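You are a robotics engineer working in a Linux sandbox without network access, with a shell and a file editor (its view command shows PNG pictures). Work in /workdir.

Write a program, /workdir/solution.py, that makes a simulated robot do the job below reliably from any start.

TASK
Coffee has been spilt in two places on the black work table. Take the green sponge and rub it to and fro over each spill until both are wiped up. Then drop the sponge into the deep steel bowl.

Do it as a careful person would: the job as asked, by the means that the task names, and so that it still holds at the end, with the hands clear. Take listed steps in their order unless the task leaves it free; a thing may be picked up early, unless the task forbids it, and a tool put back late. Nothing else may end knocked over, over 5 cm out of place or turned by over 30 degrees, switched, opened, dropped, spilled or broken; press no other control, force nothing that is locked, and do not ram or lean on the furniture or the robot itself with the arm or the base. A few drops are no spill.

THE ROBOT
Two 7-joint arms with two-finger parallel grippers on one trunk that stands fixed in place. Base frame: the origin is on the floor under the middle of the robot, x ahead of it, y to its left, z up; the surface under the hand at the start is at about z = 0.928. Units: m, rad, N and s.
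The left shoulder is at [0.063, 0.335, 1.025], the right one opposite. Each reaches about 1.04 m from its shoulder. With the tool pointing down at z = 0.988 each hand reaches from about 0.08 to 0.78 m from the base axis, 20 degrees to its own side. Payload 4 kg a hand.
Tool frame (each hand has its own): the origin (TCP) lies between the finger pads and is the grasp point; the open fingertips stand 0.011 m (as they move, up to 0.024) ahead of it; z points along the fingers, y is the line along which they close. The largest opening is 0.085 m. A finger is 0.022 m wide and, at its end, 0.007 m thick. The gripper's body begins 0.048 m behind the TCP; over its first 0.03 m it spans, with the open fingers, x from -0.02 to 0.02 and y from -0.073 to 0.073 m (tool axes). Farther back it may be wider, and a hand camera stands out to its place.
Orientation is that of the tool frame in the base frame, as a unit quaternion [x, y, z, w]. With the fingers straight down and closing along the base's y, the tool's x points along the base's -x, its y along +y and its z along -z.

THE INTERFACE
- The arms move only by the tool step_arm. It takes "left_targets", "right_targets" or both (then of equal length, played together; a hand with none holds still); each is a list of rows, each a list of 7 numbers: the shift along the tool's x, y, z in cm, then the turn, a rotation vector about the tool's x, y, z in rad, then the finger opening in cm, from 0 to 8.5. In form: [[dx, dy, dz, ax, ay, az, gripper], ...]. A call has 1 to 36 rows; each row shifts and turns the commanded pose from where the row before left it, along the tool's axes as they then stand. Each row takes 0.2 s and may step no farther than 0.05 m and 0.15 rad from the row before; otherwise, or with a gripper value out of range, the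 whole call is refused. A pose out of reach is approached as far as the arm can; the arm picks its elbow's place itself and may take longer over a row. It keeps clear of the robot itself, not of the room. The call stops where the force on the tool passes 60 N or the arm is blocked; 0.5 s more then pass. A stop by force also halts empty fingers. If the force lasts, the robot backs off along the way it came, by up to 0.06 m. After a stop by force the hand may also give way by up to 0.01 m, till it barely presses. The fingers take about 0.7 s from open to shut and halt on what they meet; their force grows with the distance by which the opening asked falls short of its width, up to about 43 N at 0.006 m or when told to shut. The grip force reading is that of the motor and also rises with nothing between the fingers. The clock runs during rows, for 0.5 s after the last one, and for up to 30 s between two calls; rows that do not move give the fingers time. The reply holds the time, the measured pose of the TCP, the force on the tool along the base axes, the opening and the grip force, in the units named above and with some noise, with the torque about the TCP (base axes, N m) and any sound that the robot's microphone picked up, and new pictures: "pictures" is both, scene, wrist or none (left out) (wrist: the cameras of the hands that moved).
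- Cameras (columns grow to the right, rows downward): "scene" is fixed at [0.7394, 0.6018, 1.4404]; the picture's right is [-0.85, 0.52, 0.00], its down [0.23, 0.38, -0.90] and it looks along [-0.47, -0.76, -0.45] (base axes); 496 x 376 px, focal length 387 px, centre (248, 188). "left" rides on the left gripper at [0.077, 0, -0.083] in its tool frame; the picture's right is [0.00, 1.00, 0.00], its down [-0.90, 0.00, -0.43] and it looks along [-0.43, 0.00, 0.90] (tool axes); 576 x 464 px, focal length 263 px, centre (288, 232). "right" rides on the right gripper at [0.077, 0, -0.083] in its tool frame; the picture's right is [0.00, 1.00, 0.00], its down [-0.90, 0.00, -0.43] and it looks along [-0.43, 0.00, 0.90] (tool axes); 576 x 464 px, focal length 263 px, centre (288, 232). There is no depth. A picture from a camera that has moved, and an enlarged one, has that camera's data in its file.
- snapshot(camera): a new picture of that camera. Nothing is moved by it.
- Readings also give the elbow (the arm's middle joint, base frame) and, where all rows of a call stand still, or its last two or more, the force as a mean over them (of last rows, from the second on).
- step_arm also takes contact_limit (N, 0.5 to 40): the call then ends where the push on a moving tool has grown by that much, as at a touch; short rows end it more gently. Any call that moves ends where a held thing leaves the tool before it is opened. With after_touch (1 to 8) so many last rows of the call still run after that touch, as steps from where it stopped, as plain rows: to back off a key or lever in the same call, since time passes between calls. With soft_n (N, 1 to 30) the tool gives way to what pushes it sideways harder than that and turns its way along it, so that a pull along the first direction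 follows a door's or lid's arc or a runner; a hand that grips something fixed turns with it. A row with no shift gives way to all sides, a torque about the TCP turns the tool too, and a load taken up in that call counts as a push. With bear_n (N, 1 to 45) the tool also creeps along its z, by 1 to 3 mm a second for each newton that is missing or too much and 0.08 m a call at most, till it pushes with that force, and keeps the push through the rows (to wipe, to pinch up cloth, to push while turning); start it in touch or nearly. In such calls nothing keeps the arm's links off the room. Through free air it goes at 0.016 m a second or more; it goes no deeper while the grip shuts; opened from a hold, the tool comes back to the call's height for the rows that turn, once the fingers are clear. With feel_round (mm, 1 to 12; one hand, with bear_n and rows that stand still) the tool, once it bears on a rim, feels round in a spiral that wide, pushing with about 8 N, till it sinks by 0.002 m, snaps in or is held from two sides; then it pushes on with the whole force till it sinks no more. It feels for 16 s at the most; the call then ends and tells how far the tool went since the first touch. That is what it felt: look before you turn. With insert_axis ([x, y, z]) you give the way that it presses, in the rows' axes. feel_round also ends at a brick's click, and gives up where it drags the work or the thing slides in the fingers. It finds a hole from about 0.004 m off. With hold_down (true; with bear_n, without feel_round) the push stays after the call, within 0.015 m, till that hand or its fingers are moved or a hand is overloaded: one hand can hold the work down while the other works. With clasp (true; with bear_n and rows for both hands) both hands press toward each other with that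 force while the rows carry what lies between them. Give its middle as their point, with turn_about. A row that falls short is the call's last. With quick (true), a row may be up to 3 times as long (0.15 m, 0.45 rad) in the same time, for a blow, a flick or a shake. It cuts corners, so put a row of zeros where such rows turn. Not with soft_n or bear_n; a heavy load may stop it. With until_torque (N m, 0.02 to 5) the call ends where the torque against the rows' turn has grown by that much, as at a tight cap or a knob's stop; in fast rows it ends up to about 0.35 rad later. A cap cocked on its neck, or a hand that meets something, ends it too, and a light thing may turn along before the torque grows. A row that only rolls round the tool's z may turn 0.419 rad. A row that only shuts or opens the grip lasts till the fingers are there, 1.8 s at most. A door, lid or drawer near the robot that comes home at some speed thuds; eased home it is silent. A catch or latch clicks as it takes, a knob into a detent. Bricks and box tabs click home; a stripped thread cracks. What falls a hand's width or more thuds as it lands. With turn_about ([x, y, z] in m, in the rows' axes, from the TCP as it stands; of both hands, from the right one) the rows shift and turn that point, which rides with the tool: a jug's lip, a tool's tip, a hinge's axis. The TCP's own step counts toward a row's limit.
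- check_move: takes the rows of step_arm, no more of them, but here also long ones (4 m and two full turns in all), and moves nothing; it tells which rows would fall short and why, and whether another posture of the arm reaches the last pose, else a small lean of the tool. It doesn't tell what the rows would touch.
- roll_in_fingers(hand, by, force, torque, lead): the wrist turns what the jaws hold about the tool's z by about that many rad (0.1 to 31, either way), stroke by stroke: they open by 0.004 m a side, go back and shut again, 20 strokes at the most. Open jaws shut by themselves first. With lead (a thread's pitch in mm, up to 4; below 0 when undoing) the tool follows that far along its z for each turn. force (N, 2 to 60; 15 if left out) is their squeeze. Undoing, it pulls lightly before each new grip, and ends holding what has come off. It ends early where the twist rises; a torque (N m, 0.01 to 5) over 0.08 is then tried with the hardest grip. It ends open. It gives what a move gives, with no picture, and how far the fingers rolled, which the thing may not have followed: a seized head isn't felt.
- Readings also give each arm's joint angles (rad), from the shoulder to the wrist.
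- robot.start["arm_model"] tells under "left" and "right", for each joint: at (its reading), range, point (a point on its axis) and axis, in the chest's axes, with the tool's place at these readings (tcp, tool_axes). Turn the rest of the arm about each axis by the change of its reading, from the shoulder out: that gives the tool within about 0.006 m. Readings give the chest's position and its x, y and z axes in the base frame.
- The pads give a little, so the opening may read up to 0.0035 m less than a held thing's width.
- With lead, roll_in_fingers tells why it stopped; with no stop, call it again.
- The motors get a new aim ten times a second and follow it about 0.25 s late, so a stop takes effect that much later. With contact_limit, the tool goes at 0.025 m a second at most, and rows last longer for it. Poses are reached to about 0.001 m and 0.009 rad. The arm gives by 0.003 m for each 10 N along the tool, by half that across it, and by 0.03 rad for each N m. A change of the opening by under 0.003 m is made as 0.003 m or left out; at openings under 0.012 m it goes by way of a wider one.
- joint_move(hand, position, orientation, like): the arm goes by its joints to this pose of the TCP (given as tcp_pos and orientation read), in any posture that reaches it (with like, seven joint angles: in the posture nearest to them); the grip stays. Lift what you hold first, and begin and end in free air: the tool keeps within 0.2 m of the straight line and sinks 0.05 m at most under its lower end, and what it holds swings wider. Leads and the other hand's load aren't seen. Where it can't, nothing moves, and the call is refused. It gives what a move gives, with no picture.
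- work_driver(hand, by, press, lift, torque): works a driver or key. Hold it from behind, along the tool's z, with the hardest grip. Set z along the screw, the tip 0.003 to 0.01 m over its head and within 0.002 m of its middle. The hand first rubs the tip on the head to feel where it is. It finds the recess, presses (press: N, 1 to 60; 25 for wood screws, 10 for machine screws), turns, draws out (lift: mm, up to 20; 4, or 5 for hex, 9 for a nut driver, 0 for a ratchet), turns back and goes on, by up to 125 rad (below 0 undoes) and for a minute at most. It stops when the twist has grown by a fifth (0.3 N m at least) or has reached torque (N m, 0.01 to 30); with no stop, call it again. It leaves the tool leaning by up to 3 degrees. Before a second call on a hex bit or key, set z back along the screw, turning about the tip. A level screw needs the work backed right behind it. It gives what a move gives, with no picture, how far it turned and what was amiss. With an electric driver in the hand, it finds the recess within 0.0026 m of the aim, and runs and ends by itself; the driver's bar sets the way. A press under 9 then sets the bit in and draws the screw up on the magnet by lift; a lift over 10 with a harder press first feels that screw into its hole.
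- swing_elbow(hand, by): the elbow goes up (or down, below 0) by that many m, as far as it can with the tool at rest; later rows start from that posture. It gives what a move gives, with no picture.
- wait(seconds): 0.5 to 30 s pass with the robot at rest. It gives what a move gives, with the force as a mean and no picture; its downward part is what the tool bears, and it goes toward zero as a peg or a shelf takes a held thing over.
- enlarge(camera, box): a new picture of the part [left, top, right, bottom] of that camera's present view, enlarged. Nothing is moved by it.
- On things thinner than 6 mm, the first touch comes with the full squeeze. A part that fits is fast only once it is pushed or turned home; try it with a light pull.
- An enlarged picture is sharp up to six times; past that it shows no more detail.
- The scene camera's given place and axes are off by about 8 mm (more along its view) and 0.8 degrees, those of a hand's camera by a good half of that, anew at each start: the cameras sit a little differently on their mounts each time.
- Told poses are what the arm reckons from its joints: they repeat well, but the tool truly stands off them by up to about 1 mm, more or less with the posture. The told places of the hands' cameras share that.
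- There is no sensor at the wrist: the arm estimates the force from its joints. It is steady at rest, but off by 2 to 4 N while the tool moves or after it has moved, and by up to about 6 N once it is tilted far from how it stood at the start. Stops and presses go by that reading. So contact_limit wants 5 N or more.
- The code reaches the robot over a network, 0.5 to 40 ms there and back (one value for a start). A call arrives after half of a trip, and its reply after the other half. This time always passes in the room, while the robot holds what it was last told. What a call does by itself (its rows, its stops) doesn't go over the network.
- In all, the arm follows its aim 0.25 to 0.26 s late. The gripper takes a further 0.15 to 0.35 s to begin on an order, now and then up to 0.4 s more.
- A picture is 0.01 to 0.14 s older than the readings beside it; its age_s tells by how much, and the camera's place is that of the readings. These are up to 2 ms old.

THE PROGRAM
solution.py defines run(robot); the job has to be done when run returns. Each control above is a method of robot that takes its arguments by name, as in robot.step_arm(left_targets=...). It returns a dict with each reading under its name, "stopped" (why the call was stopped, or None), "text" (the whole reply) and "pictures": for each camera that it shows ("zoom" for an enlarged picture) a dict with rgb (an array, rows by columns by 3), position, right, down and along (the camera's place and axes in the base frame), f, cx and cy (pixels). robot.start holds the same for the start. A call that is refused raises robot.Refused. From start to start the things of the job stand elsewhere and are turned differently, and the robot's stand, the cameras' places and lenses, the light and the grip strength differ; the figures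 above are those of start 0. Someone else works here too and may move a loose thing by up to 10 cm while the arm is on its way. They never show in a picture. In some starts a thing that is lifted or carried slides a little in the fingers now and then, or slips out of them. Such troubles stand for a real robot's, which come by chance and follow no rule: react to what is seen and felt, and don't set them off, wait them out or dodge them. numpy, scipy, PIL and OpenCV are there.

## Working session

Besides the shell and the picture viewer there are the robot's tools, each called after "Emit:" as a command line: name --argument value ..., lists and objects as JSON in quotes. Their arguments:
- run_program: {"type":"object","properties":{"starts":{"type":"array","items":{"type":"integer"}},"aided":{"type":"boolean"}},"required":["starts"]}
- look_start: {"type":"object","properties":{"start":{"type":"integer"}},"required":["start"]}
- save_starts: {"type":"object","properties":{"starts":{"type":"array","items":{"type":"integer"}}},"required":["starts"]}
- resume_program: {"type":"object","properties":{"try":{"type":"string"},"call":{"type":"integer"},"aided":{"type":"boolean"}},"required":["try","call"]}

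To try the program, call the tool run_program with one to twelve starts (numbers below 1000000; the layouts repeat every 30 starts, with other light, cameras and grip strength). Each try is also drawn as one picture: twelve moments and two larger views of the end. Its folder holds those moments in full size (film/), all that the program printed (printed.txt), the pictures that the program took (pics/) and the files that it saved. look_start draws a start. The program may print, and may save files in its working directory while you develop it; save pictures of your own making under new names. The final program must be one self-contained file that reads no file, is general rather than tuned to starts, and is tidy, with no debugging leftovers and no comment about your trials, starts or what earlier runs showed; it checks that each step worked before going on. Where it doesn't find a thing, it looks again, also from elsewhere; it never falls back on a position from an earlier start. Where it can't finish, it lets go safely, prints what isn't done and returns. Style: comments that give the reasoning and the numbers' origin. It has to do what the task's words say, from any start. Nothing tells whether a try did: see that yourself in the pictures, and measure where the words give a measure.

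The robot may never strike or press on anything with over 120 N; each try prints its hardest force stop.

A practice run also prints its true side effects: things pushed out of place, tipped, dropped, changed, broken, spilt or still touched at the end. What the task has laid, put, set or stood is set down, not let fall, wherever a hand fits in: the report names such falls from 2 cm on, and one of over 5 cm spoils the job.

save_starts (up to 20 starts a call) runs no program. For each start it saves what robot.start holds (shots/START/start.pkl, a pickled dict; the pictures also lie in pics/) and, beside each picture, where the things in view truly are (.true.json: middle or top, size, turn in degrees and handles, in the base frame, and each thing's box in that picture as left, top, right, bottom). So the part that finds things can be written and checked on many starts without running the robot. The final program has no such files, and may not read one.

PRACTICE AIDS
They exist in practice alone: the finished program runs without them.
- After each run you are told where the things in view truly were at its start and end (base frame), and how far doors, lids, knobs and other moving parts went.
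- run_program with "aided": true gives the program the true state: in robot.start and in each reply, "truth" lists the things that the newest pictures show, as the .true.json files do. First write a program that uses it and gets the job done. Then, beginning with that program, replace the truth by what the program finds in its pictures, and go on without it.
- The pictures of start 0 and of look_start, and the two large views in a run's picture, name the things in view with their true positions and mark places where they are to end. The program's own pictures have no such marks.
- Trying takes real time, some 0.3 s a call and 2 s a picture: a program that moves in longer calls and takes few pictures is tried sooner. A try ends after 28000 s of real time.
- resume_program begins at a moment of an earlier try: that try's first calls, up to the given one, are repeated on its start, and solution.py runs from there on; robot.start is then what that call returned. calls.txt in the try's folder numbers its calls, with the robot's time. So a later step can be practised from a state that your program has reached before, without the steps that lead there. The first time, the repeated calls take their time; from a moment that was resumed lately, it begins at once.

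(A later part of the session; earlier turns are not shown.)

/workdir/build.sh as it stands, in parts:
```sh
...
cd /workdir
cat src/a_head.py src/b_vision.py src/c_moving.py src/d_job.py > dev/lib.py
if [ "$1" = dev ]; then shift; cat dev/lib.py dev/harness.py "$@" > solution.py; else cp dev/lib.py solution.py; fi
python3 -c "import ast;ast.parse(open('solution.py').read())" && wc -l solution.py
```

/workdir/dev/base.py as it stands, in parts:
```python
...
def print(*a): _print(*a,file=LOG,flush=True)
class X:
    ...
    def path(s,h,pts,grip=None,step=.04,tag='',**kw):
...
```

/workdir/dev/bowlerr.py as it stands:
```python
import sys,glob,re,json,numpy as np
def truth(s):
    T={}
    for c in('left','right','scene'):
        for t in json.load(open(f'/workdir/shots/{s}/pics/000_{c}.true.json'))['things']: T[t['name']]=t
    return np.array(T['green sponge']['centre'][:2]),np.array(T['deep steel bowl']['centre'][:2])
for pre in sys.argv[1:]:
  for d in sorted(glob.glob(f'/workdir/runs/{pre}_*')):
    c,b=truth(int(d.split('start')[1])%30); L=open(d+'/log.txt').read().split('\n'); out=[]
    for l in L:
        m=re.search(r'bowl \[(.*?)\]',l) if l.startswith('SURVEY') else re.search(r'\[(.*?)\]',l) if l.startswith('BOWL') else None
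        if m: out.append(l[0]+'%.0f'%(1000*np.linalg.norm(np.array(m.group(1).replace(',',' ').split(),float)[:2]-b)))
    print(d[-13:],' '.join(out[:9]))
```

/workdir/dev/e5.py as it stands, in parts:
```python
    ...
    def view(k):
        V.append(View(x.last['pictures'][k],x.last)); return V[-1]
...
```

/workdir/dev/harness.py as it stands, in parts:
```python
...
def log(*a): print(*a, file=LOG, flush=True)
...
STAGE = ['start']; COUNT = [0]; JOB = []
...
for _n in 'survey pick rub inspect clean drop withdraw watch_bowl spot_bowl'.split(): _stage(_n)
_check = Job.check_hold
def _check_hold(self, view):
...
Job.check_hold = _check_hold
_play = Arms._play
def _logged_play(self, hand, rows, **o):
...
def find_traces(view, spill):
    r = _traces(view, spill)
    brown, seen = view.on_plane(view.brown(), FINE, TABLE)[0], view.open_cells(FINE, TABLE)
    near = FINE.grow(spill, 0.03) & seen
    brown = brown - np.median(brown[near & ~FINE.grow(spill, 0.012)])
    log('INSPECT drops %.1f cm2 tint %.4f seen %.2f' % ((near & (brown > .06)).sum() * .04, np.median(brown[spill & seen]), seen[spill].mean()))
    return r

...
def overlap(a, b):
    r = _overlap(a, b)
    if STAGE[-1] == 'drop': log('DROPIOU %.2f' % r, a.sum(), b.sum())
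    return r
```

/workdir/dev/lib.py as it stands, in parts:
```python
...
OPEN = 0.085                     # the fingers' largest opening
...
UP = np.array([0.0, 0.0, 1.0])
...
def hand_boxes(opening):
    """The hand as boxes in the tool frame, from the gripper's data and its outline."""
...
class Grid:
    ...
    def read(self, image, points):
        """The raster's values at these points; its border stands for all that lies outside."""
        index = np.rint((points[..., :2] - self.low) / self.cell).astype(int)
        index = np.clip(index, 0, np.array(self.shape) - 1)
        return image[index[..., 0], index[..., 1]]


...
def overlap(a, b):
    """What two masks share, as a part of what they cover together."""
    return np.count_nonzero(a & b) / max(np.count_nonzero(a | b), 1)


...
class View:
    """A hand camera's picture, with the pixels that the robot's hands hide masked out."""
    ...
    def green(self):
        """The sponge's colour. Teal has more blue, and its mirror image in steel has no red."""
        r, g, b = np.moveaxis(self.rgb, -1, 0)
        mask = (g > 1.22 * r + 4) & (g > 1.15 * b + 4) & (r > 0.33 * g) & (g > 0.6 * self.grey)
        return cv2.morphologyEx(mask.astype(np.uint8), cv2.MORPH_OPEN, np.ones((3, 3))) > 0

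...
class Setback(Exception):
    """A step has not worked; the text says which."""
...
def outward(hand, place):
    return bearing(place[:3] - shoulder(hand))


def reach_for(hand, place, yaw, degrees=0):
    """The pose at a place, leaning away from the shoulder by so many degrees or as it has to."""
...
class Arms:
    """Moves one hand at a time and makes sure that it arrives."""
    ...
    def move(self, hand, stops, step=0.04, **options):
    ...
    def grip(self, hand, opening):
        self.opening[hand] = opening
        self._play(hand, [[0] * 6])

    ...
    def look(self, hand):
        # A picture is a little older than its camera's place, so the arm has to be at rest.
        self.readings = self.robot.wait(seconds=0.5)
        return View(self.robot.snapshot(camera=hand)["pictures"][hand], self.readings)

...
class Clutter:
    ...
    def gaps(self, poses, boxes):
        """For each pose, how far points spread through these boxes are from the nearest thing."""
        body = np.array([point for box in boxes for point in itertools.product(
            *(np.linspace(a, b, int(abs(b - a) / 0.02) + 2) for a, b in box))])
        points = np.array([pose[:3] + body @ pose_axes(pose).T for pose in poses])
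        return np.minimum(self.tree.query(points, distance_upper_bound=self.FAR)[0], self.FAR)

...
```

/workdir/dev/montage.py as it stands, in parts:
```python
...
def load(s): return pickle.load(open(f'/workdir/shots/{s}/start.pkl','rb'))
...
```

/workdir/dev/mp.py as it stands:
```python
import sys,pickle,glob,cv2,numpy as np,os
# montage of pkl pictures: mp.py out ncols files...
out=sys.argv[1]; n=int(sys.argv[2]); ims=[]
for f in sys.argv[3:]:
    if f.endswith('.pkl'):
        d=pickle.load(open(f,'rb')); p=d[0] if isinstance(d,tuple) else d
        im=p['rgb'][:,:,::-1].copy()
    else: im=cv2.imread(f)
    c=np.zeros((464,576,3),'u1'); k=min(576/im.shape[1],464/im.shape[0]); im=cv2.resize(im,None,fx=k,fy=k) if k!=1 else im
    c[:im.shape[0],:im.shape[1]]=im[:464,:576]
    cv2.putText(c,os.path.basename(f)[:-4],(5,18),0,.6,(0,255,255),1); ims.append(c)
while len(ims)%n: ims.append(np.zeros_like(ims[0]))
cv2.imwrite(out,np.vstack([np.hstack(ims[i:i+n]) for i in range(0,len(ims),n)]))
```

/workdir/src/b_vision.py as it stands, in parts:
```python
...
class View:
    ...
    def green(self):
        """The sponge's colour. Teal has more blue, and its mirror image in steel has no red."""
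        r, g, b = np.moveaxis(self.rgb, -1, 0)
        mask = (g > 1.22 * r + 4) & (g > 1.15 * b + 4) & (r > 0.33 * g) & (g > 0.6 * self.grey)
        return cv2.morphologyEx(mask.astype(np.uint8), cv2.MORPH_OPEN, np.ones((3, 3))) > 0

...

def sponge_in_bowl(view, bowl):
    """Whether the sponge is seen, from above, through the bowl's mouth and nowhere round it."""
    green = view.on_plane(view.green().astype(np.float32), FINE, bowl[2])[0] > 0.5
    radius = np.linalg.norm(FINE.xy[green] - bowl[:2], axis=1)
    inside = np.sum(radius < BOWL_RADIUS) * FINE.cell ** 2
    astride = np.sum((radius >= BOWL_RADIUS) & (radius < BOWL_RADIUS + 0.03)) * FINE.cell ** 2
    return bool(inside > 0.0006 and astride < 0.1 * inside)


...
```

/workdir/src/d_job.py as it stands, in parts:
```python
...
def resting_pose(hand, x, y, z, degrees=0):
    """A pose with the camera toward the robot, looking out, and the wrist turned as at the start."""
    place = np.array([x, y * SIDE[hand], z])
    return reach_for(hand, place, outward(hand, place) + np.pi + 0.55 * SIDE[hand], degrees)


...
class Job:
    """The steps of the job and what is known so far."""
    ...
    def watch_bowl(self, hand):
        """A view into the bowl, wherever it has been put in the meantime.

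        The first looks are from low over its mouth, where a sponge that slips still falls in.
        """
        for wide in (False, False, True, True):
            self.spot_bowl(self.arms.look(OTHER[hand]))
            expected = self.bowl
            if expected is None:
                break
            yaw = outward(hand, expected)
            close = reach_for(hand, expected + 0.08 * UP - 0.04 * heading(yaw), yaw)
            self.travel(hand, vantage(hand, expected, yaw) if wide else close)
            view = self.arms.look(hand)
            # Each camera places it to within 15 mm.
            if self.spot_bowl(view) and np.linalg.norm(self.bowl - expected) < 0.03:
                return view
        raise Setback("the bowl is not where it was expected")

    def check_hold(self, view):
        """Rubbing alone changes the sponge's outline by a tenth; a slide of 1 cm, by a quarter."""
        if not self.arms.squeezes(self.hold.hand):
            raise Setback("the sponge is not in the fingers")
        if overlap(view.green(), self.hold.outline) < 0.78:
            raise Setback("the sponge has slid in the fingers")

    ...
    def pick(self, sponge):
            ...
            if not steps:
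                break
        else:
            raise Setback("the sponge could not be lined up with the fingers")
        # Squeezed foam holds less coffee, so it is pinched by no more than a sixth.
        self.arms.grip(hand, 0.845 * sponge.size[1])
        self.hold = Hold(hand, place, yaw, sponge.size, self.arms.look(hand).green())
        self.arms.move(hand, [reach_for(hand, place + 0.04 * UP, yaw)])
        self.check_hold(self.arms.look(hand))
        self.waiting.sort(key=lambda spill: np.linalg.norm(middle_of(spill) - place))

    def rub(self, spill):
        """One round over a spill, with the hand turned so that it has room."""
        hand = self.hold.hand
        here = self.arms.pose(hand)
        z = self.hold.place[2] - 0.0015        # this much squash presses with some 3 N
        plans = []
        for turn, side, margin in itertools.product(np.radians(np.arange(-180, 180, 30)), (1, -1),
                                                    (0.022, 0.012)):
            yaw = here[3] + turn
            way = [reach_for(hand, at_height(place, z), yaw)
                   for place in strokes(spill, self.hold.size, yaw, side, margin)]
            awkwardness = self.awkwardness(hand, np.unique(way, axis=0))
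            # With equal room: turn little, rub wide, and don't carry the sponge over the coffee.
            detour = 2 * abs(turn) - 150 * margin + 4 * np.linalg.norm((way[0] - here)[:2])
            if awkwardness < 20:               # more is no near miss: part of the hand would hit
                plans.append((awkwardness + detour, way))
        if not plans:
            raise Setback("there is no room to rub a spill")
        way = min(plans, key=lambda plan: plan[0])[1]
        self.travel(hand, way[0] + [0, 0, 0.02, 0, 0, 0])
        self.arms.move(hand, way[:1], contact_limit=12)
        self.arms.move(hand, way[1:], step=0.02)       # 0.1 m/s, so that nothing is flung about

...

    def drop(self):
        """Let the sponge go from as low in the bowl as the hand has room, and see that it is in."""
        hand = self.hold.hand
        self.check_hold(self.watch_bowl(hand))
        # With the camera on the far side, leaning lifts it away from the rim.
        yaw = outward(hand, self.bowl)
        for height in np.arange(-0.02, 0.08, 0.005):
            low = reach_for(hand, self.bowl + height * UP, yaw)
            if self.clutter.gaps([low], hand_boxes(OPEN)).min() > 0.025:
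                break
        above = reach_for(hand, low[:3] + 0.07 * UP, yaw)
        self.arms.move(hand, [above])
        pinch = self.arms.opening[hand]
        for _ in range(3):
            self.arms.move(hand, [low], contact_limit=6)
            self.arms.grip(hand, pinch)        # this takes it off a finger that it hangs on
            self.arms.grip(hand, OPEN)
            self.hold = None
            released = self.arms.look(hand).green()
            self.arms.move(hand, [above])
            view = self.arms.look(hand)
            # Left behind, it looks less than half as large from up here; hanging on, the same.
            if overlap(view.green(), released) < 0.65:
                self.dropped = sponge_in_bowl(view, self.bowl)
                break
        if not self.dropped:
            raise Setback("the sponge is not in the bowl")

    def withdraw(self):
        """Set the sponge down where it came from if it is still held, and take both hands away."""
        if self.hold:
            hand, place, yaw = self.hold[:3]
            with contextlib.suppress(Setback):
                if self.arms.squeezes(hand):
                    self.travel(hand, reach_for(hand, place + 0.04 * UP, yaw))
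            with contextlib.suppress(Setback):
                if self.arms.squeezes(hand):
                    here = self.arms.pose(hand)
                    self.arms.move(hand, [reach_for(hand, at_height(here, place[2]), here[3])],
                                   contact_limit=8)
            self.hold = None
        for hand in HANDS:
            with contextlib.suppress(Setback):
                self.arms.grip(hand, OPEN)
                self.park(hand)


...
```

Emit:
run_program --starts '[3000,3032,3063,3097,3129,3162,3195,3227,3258,3289]'

```text
start 3000: the program ran to its end; ended at 167 s after 95 calls; force stops 0; side effects: none; picture: runs/018_start3000/film.png
truly, at the start (base frame, m): green sponge middle [0.62, 0.15, 0.943]; deep steel bowl middle [0.411, -0.284, 0.978], turned -51.0 degrees; brass pestle middle [0.625, -0.165, 0.998], turned -90.0 degrees; cream jug middle [0.672, 0.021, 0.978], turned 110.0 degrees
truly, at the end (base frame, m): green sponge middle [0.415, -0.286, 0.963]; deep steel bowl middle [0.411, -0.284, 0.978], turned -51.0 degrees; sour cherry middle [0.643, -0.422, 0.942], turned -90.0 degrees; sour cherry middle [0.643, -0.399, 0.942], turned -90.0 degrees
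truly, parts that move: cherry stoner plunger slides from 0 (shut) to 22 (open) mm: -0 at the start, -0 to -0 on the way, -0 at the end; front noodle roll turns from 0 (shut) to 360 (open) degrees: 0 at the start, 0 to 0 on the way, 0 at the end; back noodle roll turns from 0 (shut) to 360 (open) degrees: 0 at the start, 0 to 0 on the way, 0 at the end; noodle roller crank turns from 0 (shut) to 360 (open) degrees: 0 at the start, 0 to 0 on the way, 0 at the end; butter churn crank turns from 0 (shut) to 360 (open) degrees: 0 at the start, 0 to 0 on the way, 0 at the end; churn dasher turns from 0 (shut) to 360 (open) degrees: 0 at the start, 0 to 0 on the way, 0 at the end
Both spills are wiped up and the sponge is in the bowl.

start 3032: the program ran to its end; ended at 167 s after 95 calls; force stops 0; side effects: none; picture: runs/018_start3032/film.png
truly, at the start (base frame, m): green sponge middle [0.57, 0.15, 0.943]; deep steel bowl middle [0.356, -0.301, 0.978], turned -30.0 degrees; brass pestle middle [0.575, -0.165, 0.998], turned -90.0 degrees; cream jug middle [0.622, 0.021, 0.978], turned 110.0 degrees; brass mortar middle [0.64, -0.26, 0.964], turned -90.0 degrees; front noodle roll middle [0.704, 0.25, 1.016], turned to 0.0 degrees (shut 0.0, open 360.0); dried lime middle [0.696, -0.137, 0.942], turned -90.0 degrees
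truly, at the end (base frame, m): green sponge middle [0.358, -0.302, 0.963]; deep steel bowl middle [0.356, -0.301, 0.978], turned -30.0 degrees; sour cherry middle [0.593, -0.422, 0.942], turned -90.0 degrees; sour cherry middle [0.593, -0.399, 0.942], turned -90.0 degrees; saucer middle [0.605, -0.41, 0.937], turned -90.0 degrees; sour cherry middle [0.616, -0.422, 0.942], turned -90.0 degrees; sour cherry middle [0.616, -0.399, 0.942], turned -90.0 degrees; noodle roller crank middle [0.73, 0.388, 1.093], turned to 0.0 degrees (shut 0.0, open 360.0); brass pestle middle [0.575, -0.165, 0.998], turned -90.0 degrees
truly, parts that move: front noodle roll turns from 0 (shut) to 360 (open) degrees: 0 at the start, 0 to 0 on the way, 0 at the end; noodle roller crank turns from 0 (shut) to 360 (open) degrees: 0 at the start, 0 to 0 on the way, 0 at the end; cherry stoner plunger slides from 0 (shut) to 22 (open) mm: -0 at the start, -0 to -0 on the way, -0 at the end; back noodle roll turns from 0 (shut) to 360 (open) degrees: 0 at the start, 0 to 0 on the way, 0 at the end; butter churn crank turns from 0 (shut) to 360 (open) degrees: 0 at the start, 0 to 0 on the way, 0 at the end; churn dasher turns from 0 (shut) to 360 (open) degrees: 0 at the start, 0 to 0 on the way, 0 at the end
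Both spills are wiped up and the sponge is in the bowl.

start 3063: the program ran to its end; ended at 174 s after 97 calls; force stops 0; side effects: none; picture: runs/018_start3063/film.png
truly, at the start (base frame, m): green sponge middle [0.57, 0.2, 0.943]; deep steel bowl middle [0.42, -0.301, 0.978], turned -5.0 degrees; brass pestle middle [0.575, -0.115, 0.998], turned -90.0 degrees; cream jug middle [0.622, 0.071, 0.978], turned 110.0 degrees; brass mortar middle [0.64, -0.21, 0.964], turned -90.0 degrees; front noodle roll middle [0.704, 0.3, 1.016], turned to 0.0 degrees (shut 0.0, open 360.0); sour cherry middle [0.593, -0.349, 0.942], turned -90.0 degrees
truly, at the end (base frame, m): green sponge middle [0.421, -0.304, 0.962]; deep steel bowl middle [0.42, -0.301, 0.978], turned -5.0 degrees; sour cherry middle [0.593, -0.372, 0.942], turned -90.0 degrees; sour cherry middle [0.593, -0.349, 0.942], turned -90.0 degrees; saucer middle [0.605, -0.36, 0.937], turned -90.0 degrees; sour cherry middle [0.616, -0.372, 0.942], turned -90.0 degrees; sour cherry middle [0.616, -0.349, 0.942], turned -90.0 degrees
truly, parts that move: front noodle roll turns from 0 (shut) to 360 (open) degrees: 0 at the start, 0 to 0 on the way, 0 at the end; noodle roller crank turns from 0 (shut) to 360 (open) degrees: 0 at the start, 0 to 0 on the way, 0 at the end; cherry stoner plunger slides from 0 (shut) to 22 (open) mm: -0 at the start, -0 to -0 on the way, -0 at the end; back noodle roll turns from 0 (shut) to 360 (open) degrees: 0 at the start, 0 to 0 on the way, 0 at the end; butter churn crank turns from 0 (shut) to 360 (open) degrees: 0 at the start, 0 to 0 on the way, 0 at the end; churn dasher turns from 0 (shut) to 360 (open) degrees: 0 at the start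, 0 to 0 on the way, 0 at the end
Both spills are wiped up and the sponge is in the bowl.

start 3097: the program ran to its end; ended at 168 s after 96 calls; force stops 0; side effects: none; picture: runs/018_start3097/film.png
truly, at the start (base frame, m): green sponge middle [0.67, 0.15, 0.943]; deep steel bowl middle [0.484, -0.303, 0.978], turned 5.0 degrees; brass pestle middle [0.675, -0.165, 0.998], turned -90.0 degrees
truly, at the end (base frame, m): green sponge middle [0.489, -0.309, 0.962]; deep steel bowl middle [0.485, -0.304, 0.978], turned 5.0 degrees
truly, parts that move: cherry stoner plunger slides from 0 (shut) to 22 (open) mm: -0 at the start, -0 to -0 on the way, -0 at the end; front noodle roll turns from 0 (shut) to 360 (open) degrees: 0 at the start, 0 to 0 on the way, 0 at the end; back noodle roll turns from 0 (shut) to 360 (open) degrees: 0 at the start, 0 to 0 on the way, 0 at the end; noodle roller crank turns from 0 (shut) to 360 (open) degrees: 0 at the start, 0 to 0 on the way, 0 at the end; butter churn crank turns from 0 (shut) to 360 (open) degrees: 0 at the start, 0 to 0 on the way, 0 at the end; churn dasher turns from 0 (shut) to 360 (open) degrees: 0 at the start, 0 to 0 on the way, 0 at the end
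Both spills are wiped up and the sponge is in the bowl.

start 3129: the program ran to its end; ended at 174 s after 100 calls; force stops 0; side effects: none; picture: runs/018_start3129/film.png
truly, at the start (base frame, m): green sponge middle [0.62, 0.15, 0.943]; deep steel bowl middle [0.449, -0.256, 0.978], turned 73.0 degrees; brass pestle middle [0.625, -0.165, 0.998], turned -90.0 degrees; cream jug middle [0.672, 0.021, 0.978], turned 110.0 degrees; brass mortar middle [0.69, -0.26, 0.964], turned -90.0 degrees
truly, at the end (base frame, m): green sponge middle [0.449, -0.261, 0.962]; deep steel bowl middle [0.449, -0.256, 0.978], turned 73.0 degrees; sour cherry middle [0.643, -0.422, 0.942], turned -90.0 degrees; sour cherry middle [0.643, -0.399, 0.942], turned -90.0 degrees
truly, parts that move: cherry stoner plunger slides from 0 (shut) to 22 (open) mm: -0 at the start, -0 to -0 on the way, -0 at the end; front noodle roll turns from 0 (shut) to 360 (open) degrees: 0 at the start, 0 to 0 on the way, 0 at the end; back noodle roll turns from 0 (shut) to 360 (open) degrees: 0 at the start, 0 to 0 on the way, 0 at the end; noodle roller crank turns from 0 (shut) to 360 (open) degrees: 0 at the start, 0 to 0 on the way, 0 at the end; butter churn crank turns from 0 (shut) to 360 (open) degrees: 0 at the start, 0 to 0 on the way, 0 at the end; churn dasher turns from 0 (shut) to 360 (open) degrees: 0 at the start, 0 to 0 on the way, 0 at the end
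Both spills are wiped up and the sponge is in the bowl.

start 3162: the program ran to its end; ended at 166 s after 96 calls; force stops 0; side effects: none; picture: runs/018_start3162/film.png
truly, at the start (base frame, m): green sponge middle [0.62, 0.25, 0.943]; deep steel bowl middle [0.411, -0.226, 0.978], turned -129.0 degrees; brass pestle middle [0.625, -0.065, 0.998], turned -90.0 degrees; brass mortar middle [0.69, -0.16, 0.964], turned -90.0 degrees; sour cherry middle [0.643, -0.299, 0.942], turned -90.0 degrees
truly, at the end (base frame, m): green sponge middle [0.41, -0.224, 0.964]; deep steel bowl middle [0.411, -0.226, 0.978], turned -129.0 degrees
truly, parts that move: cherry stoner plunger slides from 0 (shut) to 22 (open) mm: -0 at the start, -0 to -0 on the way, -0 at the end; front noodle roll turns from 0 (shut) to 360 (open) degrees: 0 at the start, 0 to 0 on the way, 0 at the end; back noodle roll turns from 0 (shut) to 360 (open) degrees: 0 at the start, 0 to 0 on the way, 0 at the end; noodle roller crank turns from 0 (shut) to 360 (open) degrees: 0 at the start, 0 to 0 on the way, 0 at the end; butter churn crank turns from 0 (shut) to 360 (open) degrees: 0 at the start, 0 to 0 on the way, 0 at the end; churn dasher turns from 0 (shut) to 360 (open) degrees: 0 at the start, 0 to 0 on the way, 0 at the end
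Both spills are wiped up and the sponge is in the bowl.

start 3195: the program ran to its end; ended at 170 s after 96 calls; force stops 0; side effects: none; picture: runs/018_start3195/film.png
truly, at the start (base frame, m): green sponge middle [0.57, 0.2, 0.943]; deep steel bowl middle [0.391, -0.214, 0.978], turned -46.0 degrees; brass pestle middle [0.575, -0.115, 0.998], turned -90.0 degrees; brass mortar middle [0.64, -0.21, 0.964], turned -90.0 degrees; cream jug middle [0.622, 0.071, 0.978], turned 110.0 degrees; dried lime middle [0.696, -0.087, 0.942], turned -90.0 degrees; sour cherry middle [0.593, -0.372, 0.942], turned -90.0 degrees; saucer middle [0.605, -0.36, 0.937], turned -90.0 degrees
truly, at the end (base frame, m): green sponge middle [0.388, -0.207, 0.961]; deep steel bowl middle [0.391, -0.214, 0.978], turned -46.0 degrees; sour cherry middle [0.593, -0.372, 0.942], turned -90.0 degrees; sour cherry middle [0.593, -0.349, 0.942], turned -90.0 degrees; saucer middle [0.605, -0.36, 0.937], turned -90.0 degrees; sour cherry middle [0.616, -0.372, 0.942], turned -90.0 degrees; sour cherry middle [0.616, -0.349, 0.942], turned -90.0 degrees; noodle roller crank middle [0.73, 0.438, 1.093], turned to 0.0 degrees (shut 0.0, open 360.0)
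truly, parts that move: noodle roller crank turns from 0 (shut) to 360 (open) degrees: 0 at the start, 0 to 0 on the way, 0 at the end; cherry stoner plunger slides from 0 (shut) to 22 (open) mm: -0 at the start, -0 to -0 on the way, -0 at the end; front noodle roll turns from 0 (shut) to 360 (open) degrees: 0 at the start, 0 to 0 on the way, 0 at the end; back noodle roll turns from 0 (shut) to 360 (open) degrees: 0 at the start, 0 to 0 on the way, 0 at the end; butter churn crank turns from 0 (shut) to 360 (open) degrees: 0 at the start, 0 to 0 on the way, 0 at the end; churn dasher turns from 0 (shut) to 360 (open) degrees: 0 at the start, 0 to 0 on the way, 0 at the end
Both spills are wiped up and the sponge is in the bowl.

start 3227: the program ran to its end; ended at 189 s after 98 calls; force stops 0; side effects: none; picture: runs/018_start3227/film.png
truly, at the start (base frame, m): green sponge middle [0.57, 0.2, 0.943]; deep steel bowl middle [0.451, -0.398, 0.978], turned 178.0 degrees; brass pestle middle [0.575, -0.115, 0.998], turned -90.0 degrees; cream jug middle [0.622, 0.071, 0.978], turned 110.0 degrees; brass mortar middle [0.64, -0.21, 0.964], turned -90.0 degrees; sour cherry middle [0.593, -0.349, 0.942], turned -90.0 degrees; sour cherry middle [0.593, -0.372, 0.942], turned -90.0 degrees; sour cherry middle [0.616, -0.349, 0.942], turned -90.0 degrees; saucer middle [0.605, -0.36, 0.937], turned -90.0 degrees; front noodle roll middle [0.704, 0.3, 1.016], turned to 0.0 degrees (shut 0.0, open 360.0); sour cherry middle [0.616, -0.372, 0.942], turned -90.0 degrees
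truly, at the end (base frame, m): green sponge middle [0.454, -0.408, 0.96]; deep steel bowl middle [0.452, -0.399, 0.978], turned 178.0 degrees; sour cherry middle [0.593, -0.372, 0.942], turned -90.0 degrees; sour cherry middle [0.593, -0.349, 0.942], turned -90.0 degrees; saucer middle [0.605, -0.36, 0.937], turned -90.0 degrees; sour cherry middle [0.616, -0.372, 0.942], turned -90.0 degrees; sour cherry middle [0.616, -0.349, 0.942], turned -90.0 degrees
truly, parts that move: front noodle roll turns from 0 (shut) to 360 (open) degrees: 0 at the start, 0 to 0 on the way, 0 at the end; noodle roller crank turns from 0 (shut) to 360 (open) degrees: 0 at the start, 0 to 0 on the way, 0 at the end; cherry stoner plunger slides from 0 (shut) to 22 (open) mm: -0 at the start, -0 to -0 on the way, -0 at the end; back noodle roll turns from 0 (shut) to 360 (open) degrees: 0 at the start, 0 to 0 on the way, 0 at the end; butter churn crank turns from 0 (shut) to 360 (open) degrees: 0 at the start, 0 to 0 on the way, 0 at the end; churn dasher turns from 0 (shut) to 360 (open) degrees: 0 at the start, 0 to 0 on the way, 0 at the end
Both spills are wiped up and the sponge is in the bowl.

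start 3258: the program ran to its end; ended at 168 s after 96 calls; force stops 0; side effects: none; picture: runs/018_start3258/film.png
truly, at the start (base frame, m): green sponge middle [0.62, 0.2, 0.943]; deep steel bowl middle [0.461, -0.371, 0.978], turned 128.0 degrees; brass pestle middle [0.625, -0.115, 0.998], turned -90.0 degrees; cream jug middle [0.672, 0.071, 0.978], turned 110.0 degrees; brass mortar middle [0.69, -0.21, 0.964], turned -90.0 degrees
truly, at the end (base frame, m): green sponge middle [0.464, -0.379, 0.961]; deep steel bowl middle [0.461, -0.371, 0.978], turned 128.0 degrees
truly, parts that move: cherry stoner plunger slides from 0 (shut) to 22 (open) mm: -0 at the start, -0 to -0 on the way, -0 at the end; front noodle roll turns from 0 (shut) to 360 (open) degrees: 0 at the start, 0 to 0 on the way, 0 at the end; back noodle roll turns from 0 (shut) to 360 (open) degrees: 0 at the start, 0 to 0 on the way, 0 at the end; noodle roller crank turns from 0 (shut) to 360 (open) degrees: 0 at the start, 0 to 0 on the way, 0 at the end; butter churn crank turns from 0 (shut) to 360 (open) degrees: 0 at the start, 0 to 0 on the way, 0 at the end; churn dasher turns from 0 (shut) to 360 (open) degrees: 0 at the start, 0 to 0 on the way, 0 at the end
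Both spills are wiped up and the sponge is in the bowl.

start 3289: the program ran to its end; ended at 176 s after 97 calls; force stops 0; side effects: none; picture: runs/018_start3289/film.png
truly, at the start (base frame, m): green sponge middle [0.57, 0.2, 0.943]; deep steel bowl middle [0.398, -0.237, 0.978], turned 102.0 degrees; brass pestle middle [0.575, -0.115, 0.998], turned -90.0 degrees; brass mortar middle [0.64, -0.21, 0.964], turned -90.0 degrees; cream jug middle [0.622, 0.071, 0.978], turned 110.0 degrees; sour cherry middle [0.593, -0.349, 0.942], turned -90.0 degrees; dried lime middle [0.696, -0.087, 0.942], turned -90.0 degrees; sour cherry middle [0.593, -0.372, 0.942], turned -90.0 degrees; sour cherry middle [0.616, -0.349, 0.942], turned -90.0 degrees; saucer middle [0.605, -0.36, 0.937], turned -90.0 degrees
truly, at the end (base frame, m): green sponge middle [0.398, -0.242, 0.963]; deep steel bowl middle [0.398, -0.237, 0.978], turned 102.0 degrees; sour cherry middle [0.593, -0.372, 0.942], turned -90.0 degrees; sour cherry middle [0.593, -0.349, 0.942], turned -90.0 degrees; saucer middle [0.605, -0.36, 0.937], turned -90.0 degrees; sour cherry middle [0.616, -0.372, 0.942], turned -90.0 degrees; sour cherry middle [0.616, -0.349, 0.942], turned -90.0 degrees
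truly, parts that move: noodle roller crank turns from 0 (shut) to 360 (open) degrees: 0 at the start, 0 to 0 on the way, 0 at the end; cherry stoner plunger slides from 0 (shut) to 22 (open) mm: -0 at the start, -0 to -0 on the way, -0 at the end; front noodle roll turns from 0 (shut) to 360 (open) degrees: 0 at the start, 0 to 0 on the way, 0 at the end; back noodle roll turns from 0 (shut) to 360 (open) degrees: 0 at the start, 0 to 0 on the way, 0 at the end; butter churn crank turns from 0 (shut) to 360 (open) degrees: 0 at the start, 0 to 0 on the way, 0 at the end; churn dasher turns from 0 (shut) to 360 (open) degrees: 0 at the start, 0 to 0 on the way, 0 at the end
Both spills are wiped up and the sponge is in the bowl.
```

```bash
cd /workdir; python3 dev/summ.py 018 | cut -c1-170; python3 dev/bowlerr.py 018; grep -h DROPIOU runs/018_*/log.txt | tr '\n' ';'; grep -h INSPECT runs/018_*/log.txt | awk '{print $NF}' | tr '\n' ' '
```

```text
3000 | drops/tint 0.0/-0 0.0/-1 | iou 0.91 | bowl .85 .83 .87 .88 | yaw [99] z 0.976 F 5 | drop z 1.035 lean 13 | looks 5  
      true gap/seen gap/crowding: drop 20/23/0.4 else 40/40/0.0 pick 16/24/0.3 rub 23/20/1.4
3032 | drops/tint 0.0/-1 0.0/3 | iou 0.92 | bowl .87 .87 .91 .82 | yaw [99] z 0.976 F 4 | drop z 1.032 lean 11 | looks 5  
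      true gap/seen gap/crowding: drop 21/23/0.4 else 40/40/0.0 pick 16/14/1.2 rub 19/15/0.8
3063 | drops/tint 0.0/-1 0.0/3 | iou 0.93 | bowl .87 .87 .88 .87 | yaw [99, 100] z 0.976 F 4 | drop z 1.038 lean 17 | looks 5  
      true gap/seen gap/crowding: drop 22/24/0.2 else 40/39/0.0 pick 17/20/0.5 rub 23/21/0.4
3097 | drops/tint 0.0/0 0.0/-2 | iou 0.93 | bowl .82 .81 .85 .82 | yaw [99] z 0.976 F 7 | drop z 1.037 lean 22 | looks 5  
      true gap/seen gap/crowding: drop 25/25/0.3 else 40/39/0.0 pick 18/8/4.4 rub 25/17/1.1
3129 | drops/tint 0.0/0 0.0/3 | iou 0.94 | bowl .85 .85 .85 .85 | yaw [100] z 0.976 F 7 | drop z 1.034 lean 12 | looks 6  
      true gap/seen gap/crowding: drop 22/23/0.4 else 40/40/0.0 pick 15/14/5.2 rub 14/14/3.0
3162 | drops/tint 0.0/-0 0.0/3 | iou 0.93 | bowl .79 .78 .81 .82 | yaw [99, 100] z 0.976 F 3 | drop z 1.034 lean 3 | looks 5  
      true gap/seen gap/crowding: drop 20/24/0.4 else 40/40/0.0 pick 16/12/1.7 rub 20/14/1.0
3195 | drops/tint 0.0/1 0.0/3 | iou 0.93 | bowl .68 .68 .69 .75 | yaw [100] z 0.975 F 5 | drop z 1.029 lean 0 | looks 5  
      true gap/seen gap/crowding: drop 17/22/0.7 else 40/40/0.0 pick 16/13/1.8 rub 20/13/1.2
3227 | drops/tint 0.0/-0 0.0/-1 | iou 0.93 | bowl .80 .80 .80 .78 | yaw [99] z 0.976 F 6 | drop z 1.038 lean 32 | looks 5  
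      true gap/seen gap/crowding: drop 24/27/0.3 else 33/36/0.0 pick 17/25/0.3 rub 23/18/1.7
3258 | drops/tint 0.0/-1 0.0/-1 | iou 0.91 | bowl .82 .83 .83 .82 | yaw [99, 100] z 0.975 F 5 | drop z 1.038 lean 31 | looks 5  
      true gap/seen gap/crowding: drop 20/25/0.3 else 34/40/0.0 pick 17/18/0.7 rub 26/18/0.5
3289 | drops/tint 0.0/-0 0.0/4 | iou 0.93 | bowl .86 .86 .86 .87 | yaw [99] z 0.976 F 4 | drop z 1.030 lean 5 | looks 5  
      true gap/seen gap/crowding: drop 18/22/0.7 else 40/40/0.0 pick 13/17/1.4 rub 14/19/1.1
018_start3000 S4 B2 B2 B2 B5
018_start3032 S9 B4 B4 B4 B5
018_start3063 S8 B5 B5 B4 B2
018_start3097 S16 B3 B3 B4 B2
018_start3129 S3 B4 B4 B4 B5
018_start3162 S4 B4 B2 B4 B5
018_start3195 S1 B3 B3 B1 B7
018_start3227 S7 B8 B8 B8 B8
018_start3258 S1 B5 B5 B5 B8
018_start3289 S1 B4 B4 B4 B7
DROPIOU 0.91 26350 28740;DROPIOU 0.91 26350 28740;DROPIOU 0.27 15438 28024;DROPIOU 0.92 24056 25857;DROPIOU 0.92 24056 25857;DROPIOU 0.28 15538 28180;DROPIOU 0.95 28043 29286;DROPIOU 0.95 28043 29286;DROPIOU 0.27 14310 34392;DROPIOU 0.93 22577 23993;DROPIOU 0.93 22577 23993;DROPIOU 0.29 14881 28711;DROPIOU 0.94 32817 34437;DROPIOU 0.94 32817 34437;DROPIOU 0.30 17380 37570;DROPIOU 0.93 22970 24676;DROPIOU 0.93 22970 24676;DROPIOU 0.26 16566 28732;DROPIOU 0.93 22601 24317;DROPIOU 0.93 22601 24317;DROPIOU 0.23 17638 37416;DROPIOU 0.93 24612 26386;DROPIOU 0.93 24612 26386;DROPIOU 0.42 16778 25308;DROPIOU 0.91 25358 27460;DROPIOU 0.91 25358 27460;DROPIOU 0.43 16797 26269;DROPIOU 0.93 29388 31300;DROPIOU 0.93 29388 31300;DROPIOU 0.24 14212 33801;1.00 1.00 1.00 1.00 1.00 1.00 1.00 1.00 1.00 1.00 1.00 1.00 1.00 1.00 1.00 1.00 1.00 1.00 1.00 1.00 
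```

```bash
cd /workdir && cat > /tmp/t.py <<'E'
import sys,glob,pickle; sys.path.insert(0,'/workdir/dev')
from lib import *
def V(f): d=pickle.load(open(f,'rb')); return View(*d[:2]),d[0]['rgb']
rows=[]
pairs=[sorted(glob.glob('runs/015_start70/p00[23]*.pkl'))]+[sorted(glob.glob(f'runs/018_start{s}/*_drop_*.pkl')) for s in (3227,3195)]
for p in pairs:
    ims=[];ms=[]
    for f in p[:2]:
        v,im=V(f); m=v.green(); ms.append(m); im=im.copy(); cs,_=cv2.findContours(m.astype('u1'),cv2.RETR_LIST,cv2.CHAIN_APPROX_NONE); cv2.drawContours(im,cs,-1,(255,0,255),1); ims.append(im[:,:,::-1])
        print(f[-30:],v.grey,np.percentile(v.rgb[m][:,1],[5,25,50,75,95]).round(),np.percentile((v.rgb[m][:,0]/v.rgb[m][:,1]),[5,25,50,75,95]).round(2))
    print(overlap(*ms)); rows.append(np.vstack(ims))
cv2.imwrite('dev/o.png',cv2.resize(np.hstack(rows),None,fx=.7,fy=.7))
E
python3 /tmp/t.py
```

```text
15_start70/p002_ajar_right.pkl 57.98503494262695 [ 37.  43.  67. 136. 150.] [0.43 0.5  0.59 0.6  0.65]
5_start70/p003_above_right.pkl 74.87477111816406 [ 50.  58. 110. 151. 164.] [0.48 0.59 0.61 0.62 0.65]
0.4269112406867509
8_start3227/p024_drop_left.pkl 53.39143371582031 [ 34.  42.  55.  90. 126.] [0.4  0.46 0.52 0.6  0.62]
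8_start3227/p025_drop_left.pkl 56.039527893066406 [ 35.  43.  58. 111. 143.] [0.4  0.46 0.51 0.61 0.63]
0.4237483085250338
8_start3195/p024_drop_left.pkl 61.256019592285156 [ 38.  43.  55.  81. 143.] [0.44 0.49 0.54 0.6  0.63]
8_start3195/p025_drop_left.pkl 63.18122482299805 [ 39.  46.  55. 116. 140.] [0.45 0.49 0.54 0.61 0.64]
0.23475452486150672
```

View /workdir/dev/o.png

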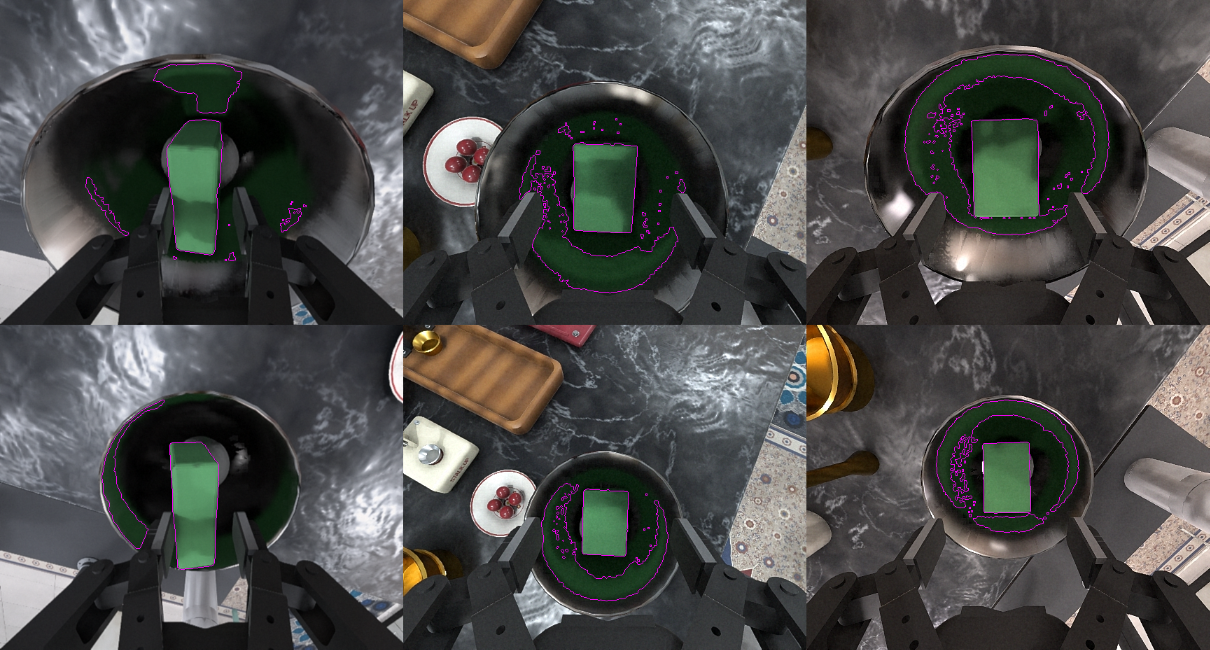

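```bash
cd /workdir && cat > /tmp/t.py <<'E'
import sys,glob,pickle; sys.path.insert(0,'/workdir/dev')
from lib import *
def V(f): d=pickle.load(open(f,'rb')); return View(*d[:2])
def lit(v,k):
    g=np.where(v.green(),v.rgb[...,1],0); return g>k*g.max()
pairs=[sorted(glob.glob('runs/015_start70/p00[23]*.pkl')),sorted(glob.glob('runs/016_start70/p00[23]*.pkl')),sorted(glob.glob('runs/016_start70/p00[45]*.pkl')),sorted(glob.glob('runs/017_start70/p00[34]*.pkl'))]+[sorted(glob.glob(f'{d}/*_drop_*.pkl')) for d in sorted(glob.glob('runs/018_*'))]
for p in pairs:
    a,b=V(p[0]),V(p[1]); print(p[0][5:20],[ (round(overlap(lit(a,k),lit(b,k)),2), round(lit(b,k).sum()/lit(a,k).sum(),2), lit(b,k).sum()) for k in (.45,.55,.65)])
E
python3 /tmp/t.py | sed 's/np.float64//g; s/np.int64//g'
```

```text
015_start70/p00 [((0.7), (1.04), (10122)), ((0.67), (1.06), (8780)), ((0.58), (1.06), (7490))]
016_start70/p00 [((0.7), (1.05), (10211)), ((0.67), (1.05), (8770)), ((0.58), (1.05), (7512))]
016_start70/p00 [((0.72), (1.01), (10023)), ((0.7), (1.11), (9662)), ((0.61), (1.21), (8756))]
017_start70/p00 [((0.36), (0.57), (7346)), ((0.41), (0.67), (7076)), ((0.36), (0.66), (5622))]
018_start3000/p [((0.55), (0.57), (6197)), ((0.48), (0.66), (5695)), ((0.46), (0.72), (5371))]
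018_start3032/p [((0.5), (0.66), (5993)), ((0.42), (0.77), (5746)), ((0.36), (0.86), (5349))]
018_start3063/p [((0.55), (0.55), (6324)), ((0.51), (0.67), (6195)), ((0.46), (0.8), (6040))]
018_start3097/p [((0.52), (0.52), (5479)), ((0.52), (0.56), (5343)), ((0.43), (0.59), (4489))]
018_start3129/p [((0.55), (0.57), (6128)), ((0.39), (0.72), (5681)), ((0.3), (0.79), (4887))]
018_start3162/p [((0.54), (0.56), (6299)), ((0.42), (0.67), (6150)), ((0.37), (0.74), (5951))]
018_start3195/p [((0.39), (0.66), (6640)), ((0.36), (0.71), (6482)), ((0.34), (0.75), (6213))]
018_start3227/p [((0.51), (0.64), (5619)), ((0.49), (0.68), (5124)), ((0.41), (0.74), (4548))]
018_start3258/p [((0.59), (0.61), (5883)), ((0.54), (0.75), (5646)), ((0.51), (0.88), (5370))]
018_start3289/p [((0.49), (0.56), (6328)), ((0.36), (0.78), (6127)), ((0.31), (0.83), (5841))]
```

```bash
cd /workdir && d=runs/016_start70; python3 dev/mp.py dev/o.png 3 $d/p00[3-6]*.pkl runs/017_start70/p00[34]*.pkl; python3 -c "
import cv2;i=cv2.imread('dev/o.png');cv2.imwrite('dev/o.png',cv2.resize(i,None,fx=.7,fy=.7))"; cat $d/log.txt runs/017_start70/log.txt | cut -c1-130
```

```text
held 284.2 r 1 [ 0.4522 -0.1837  1.0097  0.374   0.0007 -0.0039] F [-0.2, -0.8, -0.6] w 0.0416 0.2 q [0.435, 1.639, -0.134, 1.225,
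ajar 286.2 r 2 [ 0.4525 -0.1842  1.0802  0.374   0.0011 -0.0059] F [0.5, -1.1, -2.0] w 0.0416 0.0 q [0.431, 1.464, -0.108, 1.436, 
above 290.7 r 2 [ 0.4525 -0.1828  1.0095  0.374   0.0007 -0.0039] F [-1.4, -0.9, 0.9] w 0.0416 0.2 q [0.41, 1.637, -0.127, 1.225, 
above 292.0 r 1 [ 0.4524 -0.1828  1.01    0.374   0.0004 -0.002 ] F [-1.3, -0.8, 1.4] w 0.0203 2.5 q [0.41, 1.635, -0.127, 1.227, 
above 293.6 r 1 [ 0.4523 -0.1838  1.009   0.374   0.0004 -0.002 ] F [-0.8, -0.5, -0.3] w 0.07 0.0 q [0.41, 1.637, -0.127, 1.225, 0
again 295.6 r 2 [ 0.4525 -0.1832  1.0798  0.374   0.0007 -0.0039] F [-0.7, -0.5, -1.0] w 0.07 0.2 q [0.456, 1.463, -0.115, 1.438, 
above2 298.9 r 6 [ 0.453  -0.1828  1.0812  0.374   0.0004 -0.002 ] F [-1.1, -0.7, -0.9] w 0.07 0.2 q [0.449, 1.456, -0.115, 1.447,
stuck 287.4 r 6 [ 0.4516 -0.1837  1.0783  0.374  -0.0016 -0.0023] F [0.7, 0.3, -0.4] w 0.0416 0.2 q [0.421, 1.468, -0.105, 1.435, 
shaken 291.8 r 2 [ 0.4524 -0.1833  1.009   0.374   0.0004 -0.002 ] F [0.3, -0.1, 0.0] w 0.0416 0.0 q [0.442, 1.639, -0.138, 1.225,
shaken 293.1 r 1 [ 0.4524 -0.1833  1.0094  0.374   0.0004 -0.002 ] F [0.4, -0.2, 0.4] w 0.0203 2.4 q [0.443, 1.639, -0.138, 1.227,
shaken 294.7 r 1 [ 0.4521 -0.1834  1.0095  0.374   0.0004 -0.002 ] F [0.2, -0.1, -0.5] w 0.07 0.0 q [0.443, 1.637, -0.138, 1.229, 
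again 296.9 r 2 [ 0.451  -0.183   1.0785  0.372  -0.0068 -0.0074] F [0.6, 0.2, -1.8] w 0.07 0.0 q [0.44, 1.473, -0.101, 1.429, 0.1
```

View /workdir/dev/o.png

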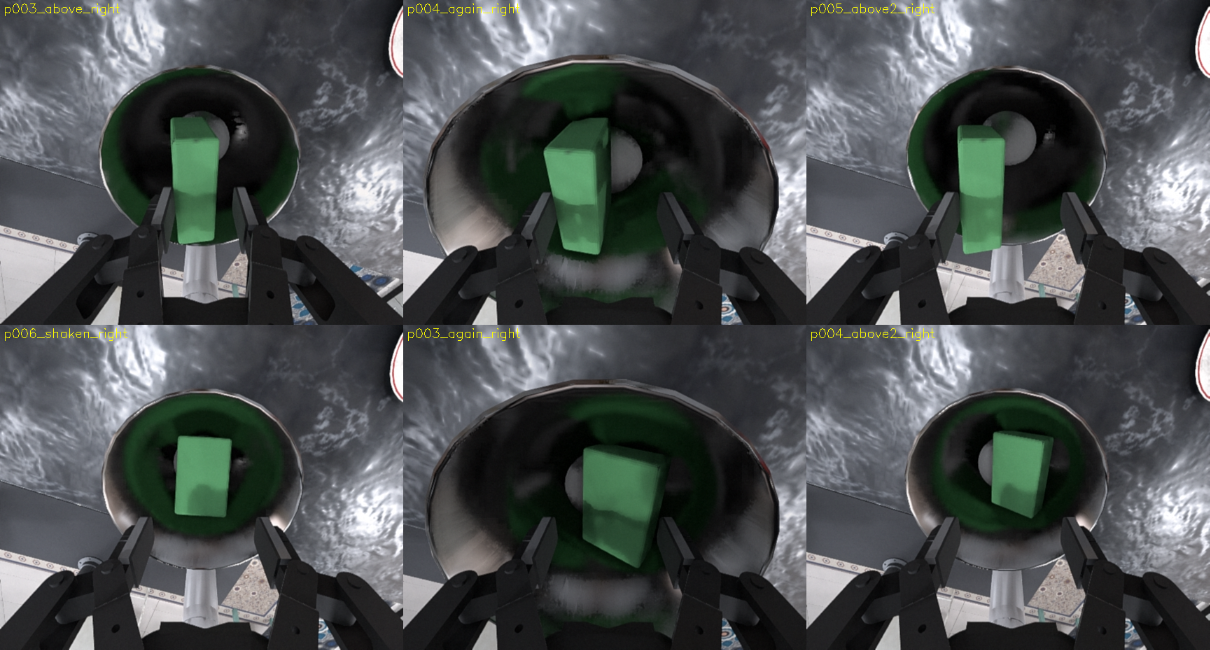

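```bash
cd /workdir && python3 - <<'E'
p='src/d_job.py'; s=open(p).read()
old=s[s.index("    def drop(self):"):s.index("    def withdraw(self):")]
s=s.replace(old,'''    def drop(self):
        """Let the sponge go from as low in the bowl as the hand has room, and see that it is in."""
        hand = self.hold.hand
        self.watch_bowl(hand)
        # With the camera on the far side, leaning lifts it away from the rim.
        yaw = outward(hand, self.bowl)
        for height in np.arange(-0.02, 0.08, 0.005):
            low, above, high = (reach_for(hand, self.bowl + (height + rise) * UP, yaw)
                                for rise in (0, 0.07, 0.15))
            if self.clutter.gaps([low], hand_boxes(OPEN)).min() > 0.025:
                break
        pinch = self.arms.opening[hand] - 0.005
        for _ in range(5):
            self.arms.move(hand, [above])
            self.arms.move(hand, [low], contact_limit=6)
            if not self.hold:
                self.arms.grip(hand, pinch)    # to work it off the finger that it hangs on
            self.arms.grip(hand, OPEN)
            self.hold = None
            views = []
            for pose in (above, high):
                self.arms.move(hand, [pose])
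                views.append(self.arms.look(hand))
            # Left behind, it shrinks to half between the views; on a finger, it stays the same.
            if overlap(*map(without_mirror_images, views)) < 0.75:
                self.dropped = sponge_in_bowl(views[-1], self.bowl)
                break
        if not self.dropped:
            raise Setback("the sponge is not in the bowl")

''')
s=s.replace('''        view = self.arms.look(hand)
        if self.hold:
            self.check_hold(view)
        return find_traces(view, spill)
''','''        return find_traces(self.arms.look(hand), spill)
''')
s=s.replace('''    def check_hold(self, view):
''','''    def check_hold(self):
''').replace("if overlap(view.green(), self.hold.outline) < 0.78:","if overlap(self.arms.look(self.hold.hand).green(), self.hold.outline) < 0.78:")
s=s.replace("        self.check_hold(self.arms.look(hand))\n","        self.check_hold()\n")
s=s.replace('''        self.arms.move(hand, way[:1], contact_limit=12)
''','''        self.check_hold()
        self.arms.move(hand, way[:1], contact_limit=12)
''')
open(p,'w').write(s)

p='src/b_vision.py'; s=open(p).read()
s=s.replace('''def sponge_in_bowl(view, bowl):''','''def without_mirror_images(view):
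    """The sponge's pixels, less its mirror images in the bowl, which have a third of its light."""
    green = np.where(view.green(), view.rgb[..., 1], 0)
    return green > 0.45 * green.max()


def sponge_in_bowl(view, bowl):''')
s=s.replace("Teal has more blue, and its mirror image in steel has no red.","Teal has more blue, and its darkest mirror images lack red.")
open(p,'w').write(s)

p='dev/harness.py'; s=open(p).read()
a=s.index("_check = Job.check_hold"); b=s.index("_play = Arms._play")
s=s[:a]+s[b:]
s=s.replace("    return r\n'''","")
s=s.replace("    if STAGE[-1] == 'drop': log('DROPIOU %.2f' % r, a.sum(), b.sum())\n","    if STAGE[-1] == 'drop': log('DROPIOU %.2f' % r, a.sum(), b.sum())\n    if STAGE[-1] in ('pick', 'rub'): log('HOLD iou %.3f' % r)\n")
open(p,'w').write(s)
E
cat > dev/pickerr.py <<'E'
import sys,glob,re,json,numpy as np
sys.argv=[sys.argv[0]]+sys.argv[1:]
def truth(s):
    T={}
    for c in('left','right','scene'):
        for t in json.load(open(f'/workdir/shots/{s}/pics/000_{c}.true.json'))['things']: T[t['name']]=t
    return np.array(T['green sponge']['centre'][:2])
for pre in sys.argv[1:]:
  out=[]
  for d in sorted(glob.glob(f'/workdir/runs/{pre}_*')):
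    c=truth(int(d.split('start')[1])%30); L=open(d+'/log.txt').read().split('\n')
    P=[np.array(re.search(r'\[(.*?)\]',l).group(1).split(),float) for l in L if l.startswith('pick ') and ' F ' in l]
    P=[p for p in P if p[2]<.965]
    out.append('%s:%.0f'%(d.split('start')[1],1000*np.linalg.norm(P[0][:2]-c)) if P else '-')
  print(pre,' '.join(out))
E
python3 dev/pickerr.py 009 010 011 012 013 014 018; cat runs/013_start40/calls.txt | sed -n 44,56p
```

```text
009 1:10 16:6
010 14:4 16:6 17:3 305:5 34:7 66:7
011 16:5 17:4 34:7 66:8
012 16:5 34:7
013 124:4 30:2 31:4 38:5 40:6 41:2 43:6 62:4 95:2 96:2
014 35:3 36:3 61:6 64:4 68:6 70:4 71:2 73:4
018 3000:4 3032:4 3063:3 3097:6 3129:9 3162:1 3195:2 3227:3 3258:7 3289:7
44 53.7 s wait
45 53.7 s snapshot
46 57.5 s step_arm
47 58.5 s wait
48 58.5 s snapshot
49 61.1 s step_arm
50 62.1 s wait
51 62.1 s snapshot
52 63.5 s step_arm
53 64.5 s wait
54 64.5 s snapshot
55 65.9 s step_arm
56 66.8 s step_arm
```

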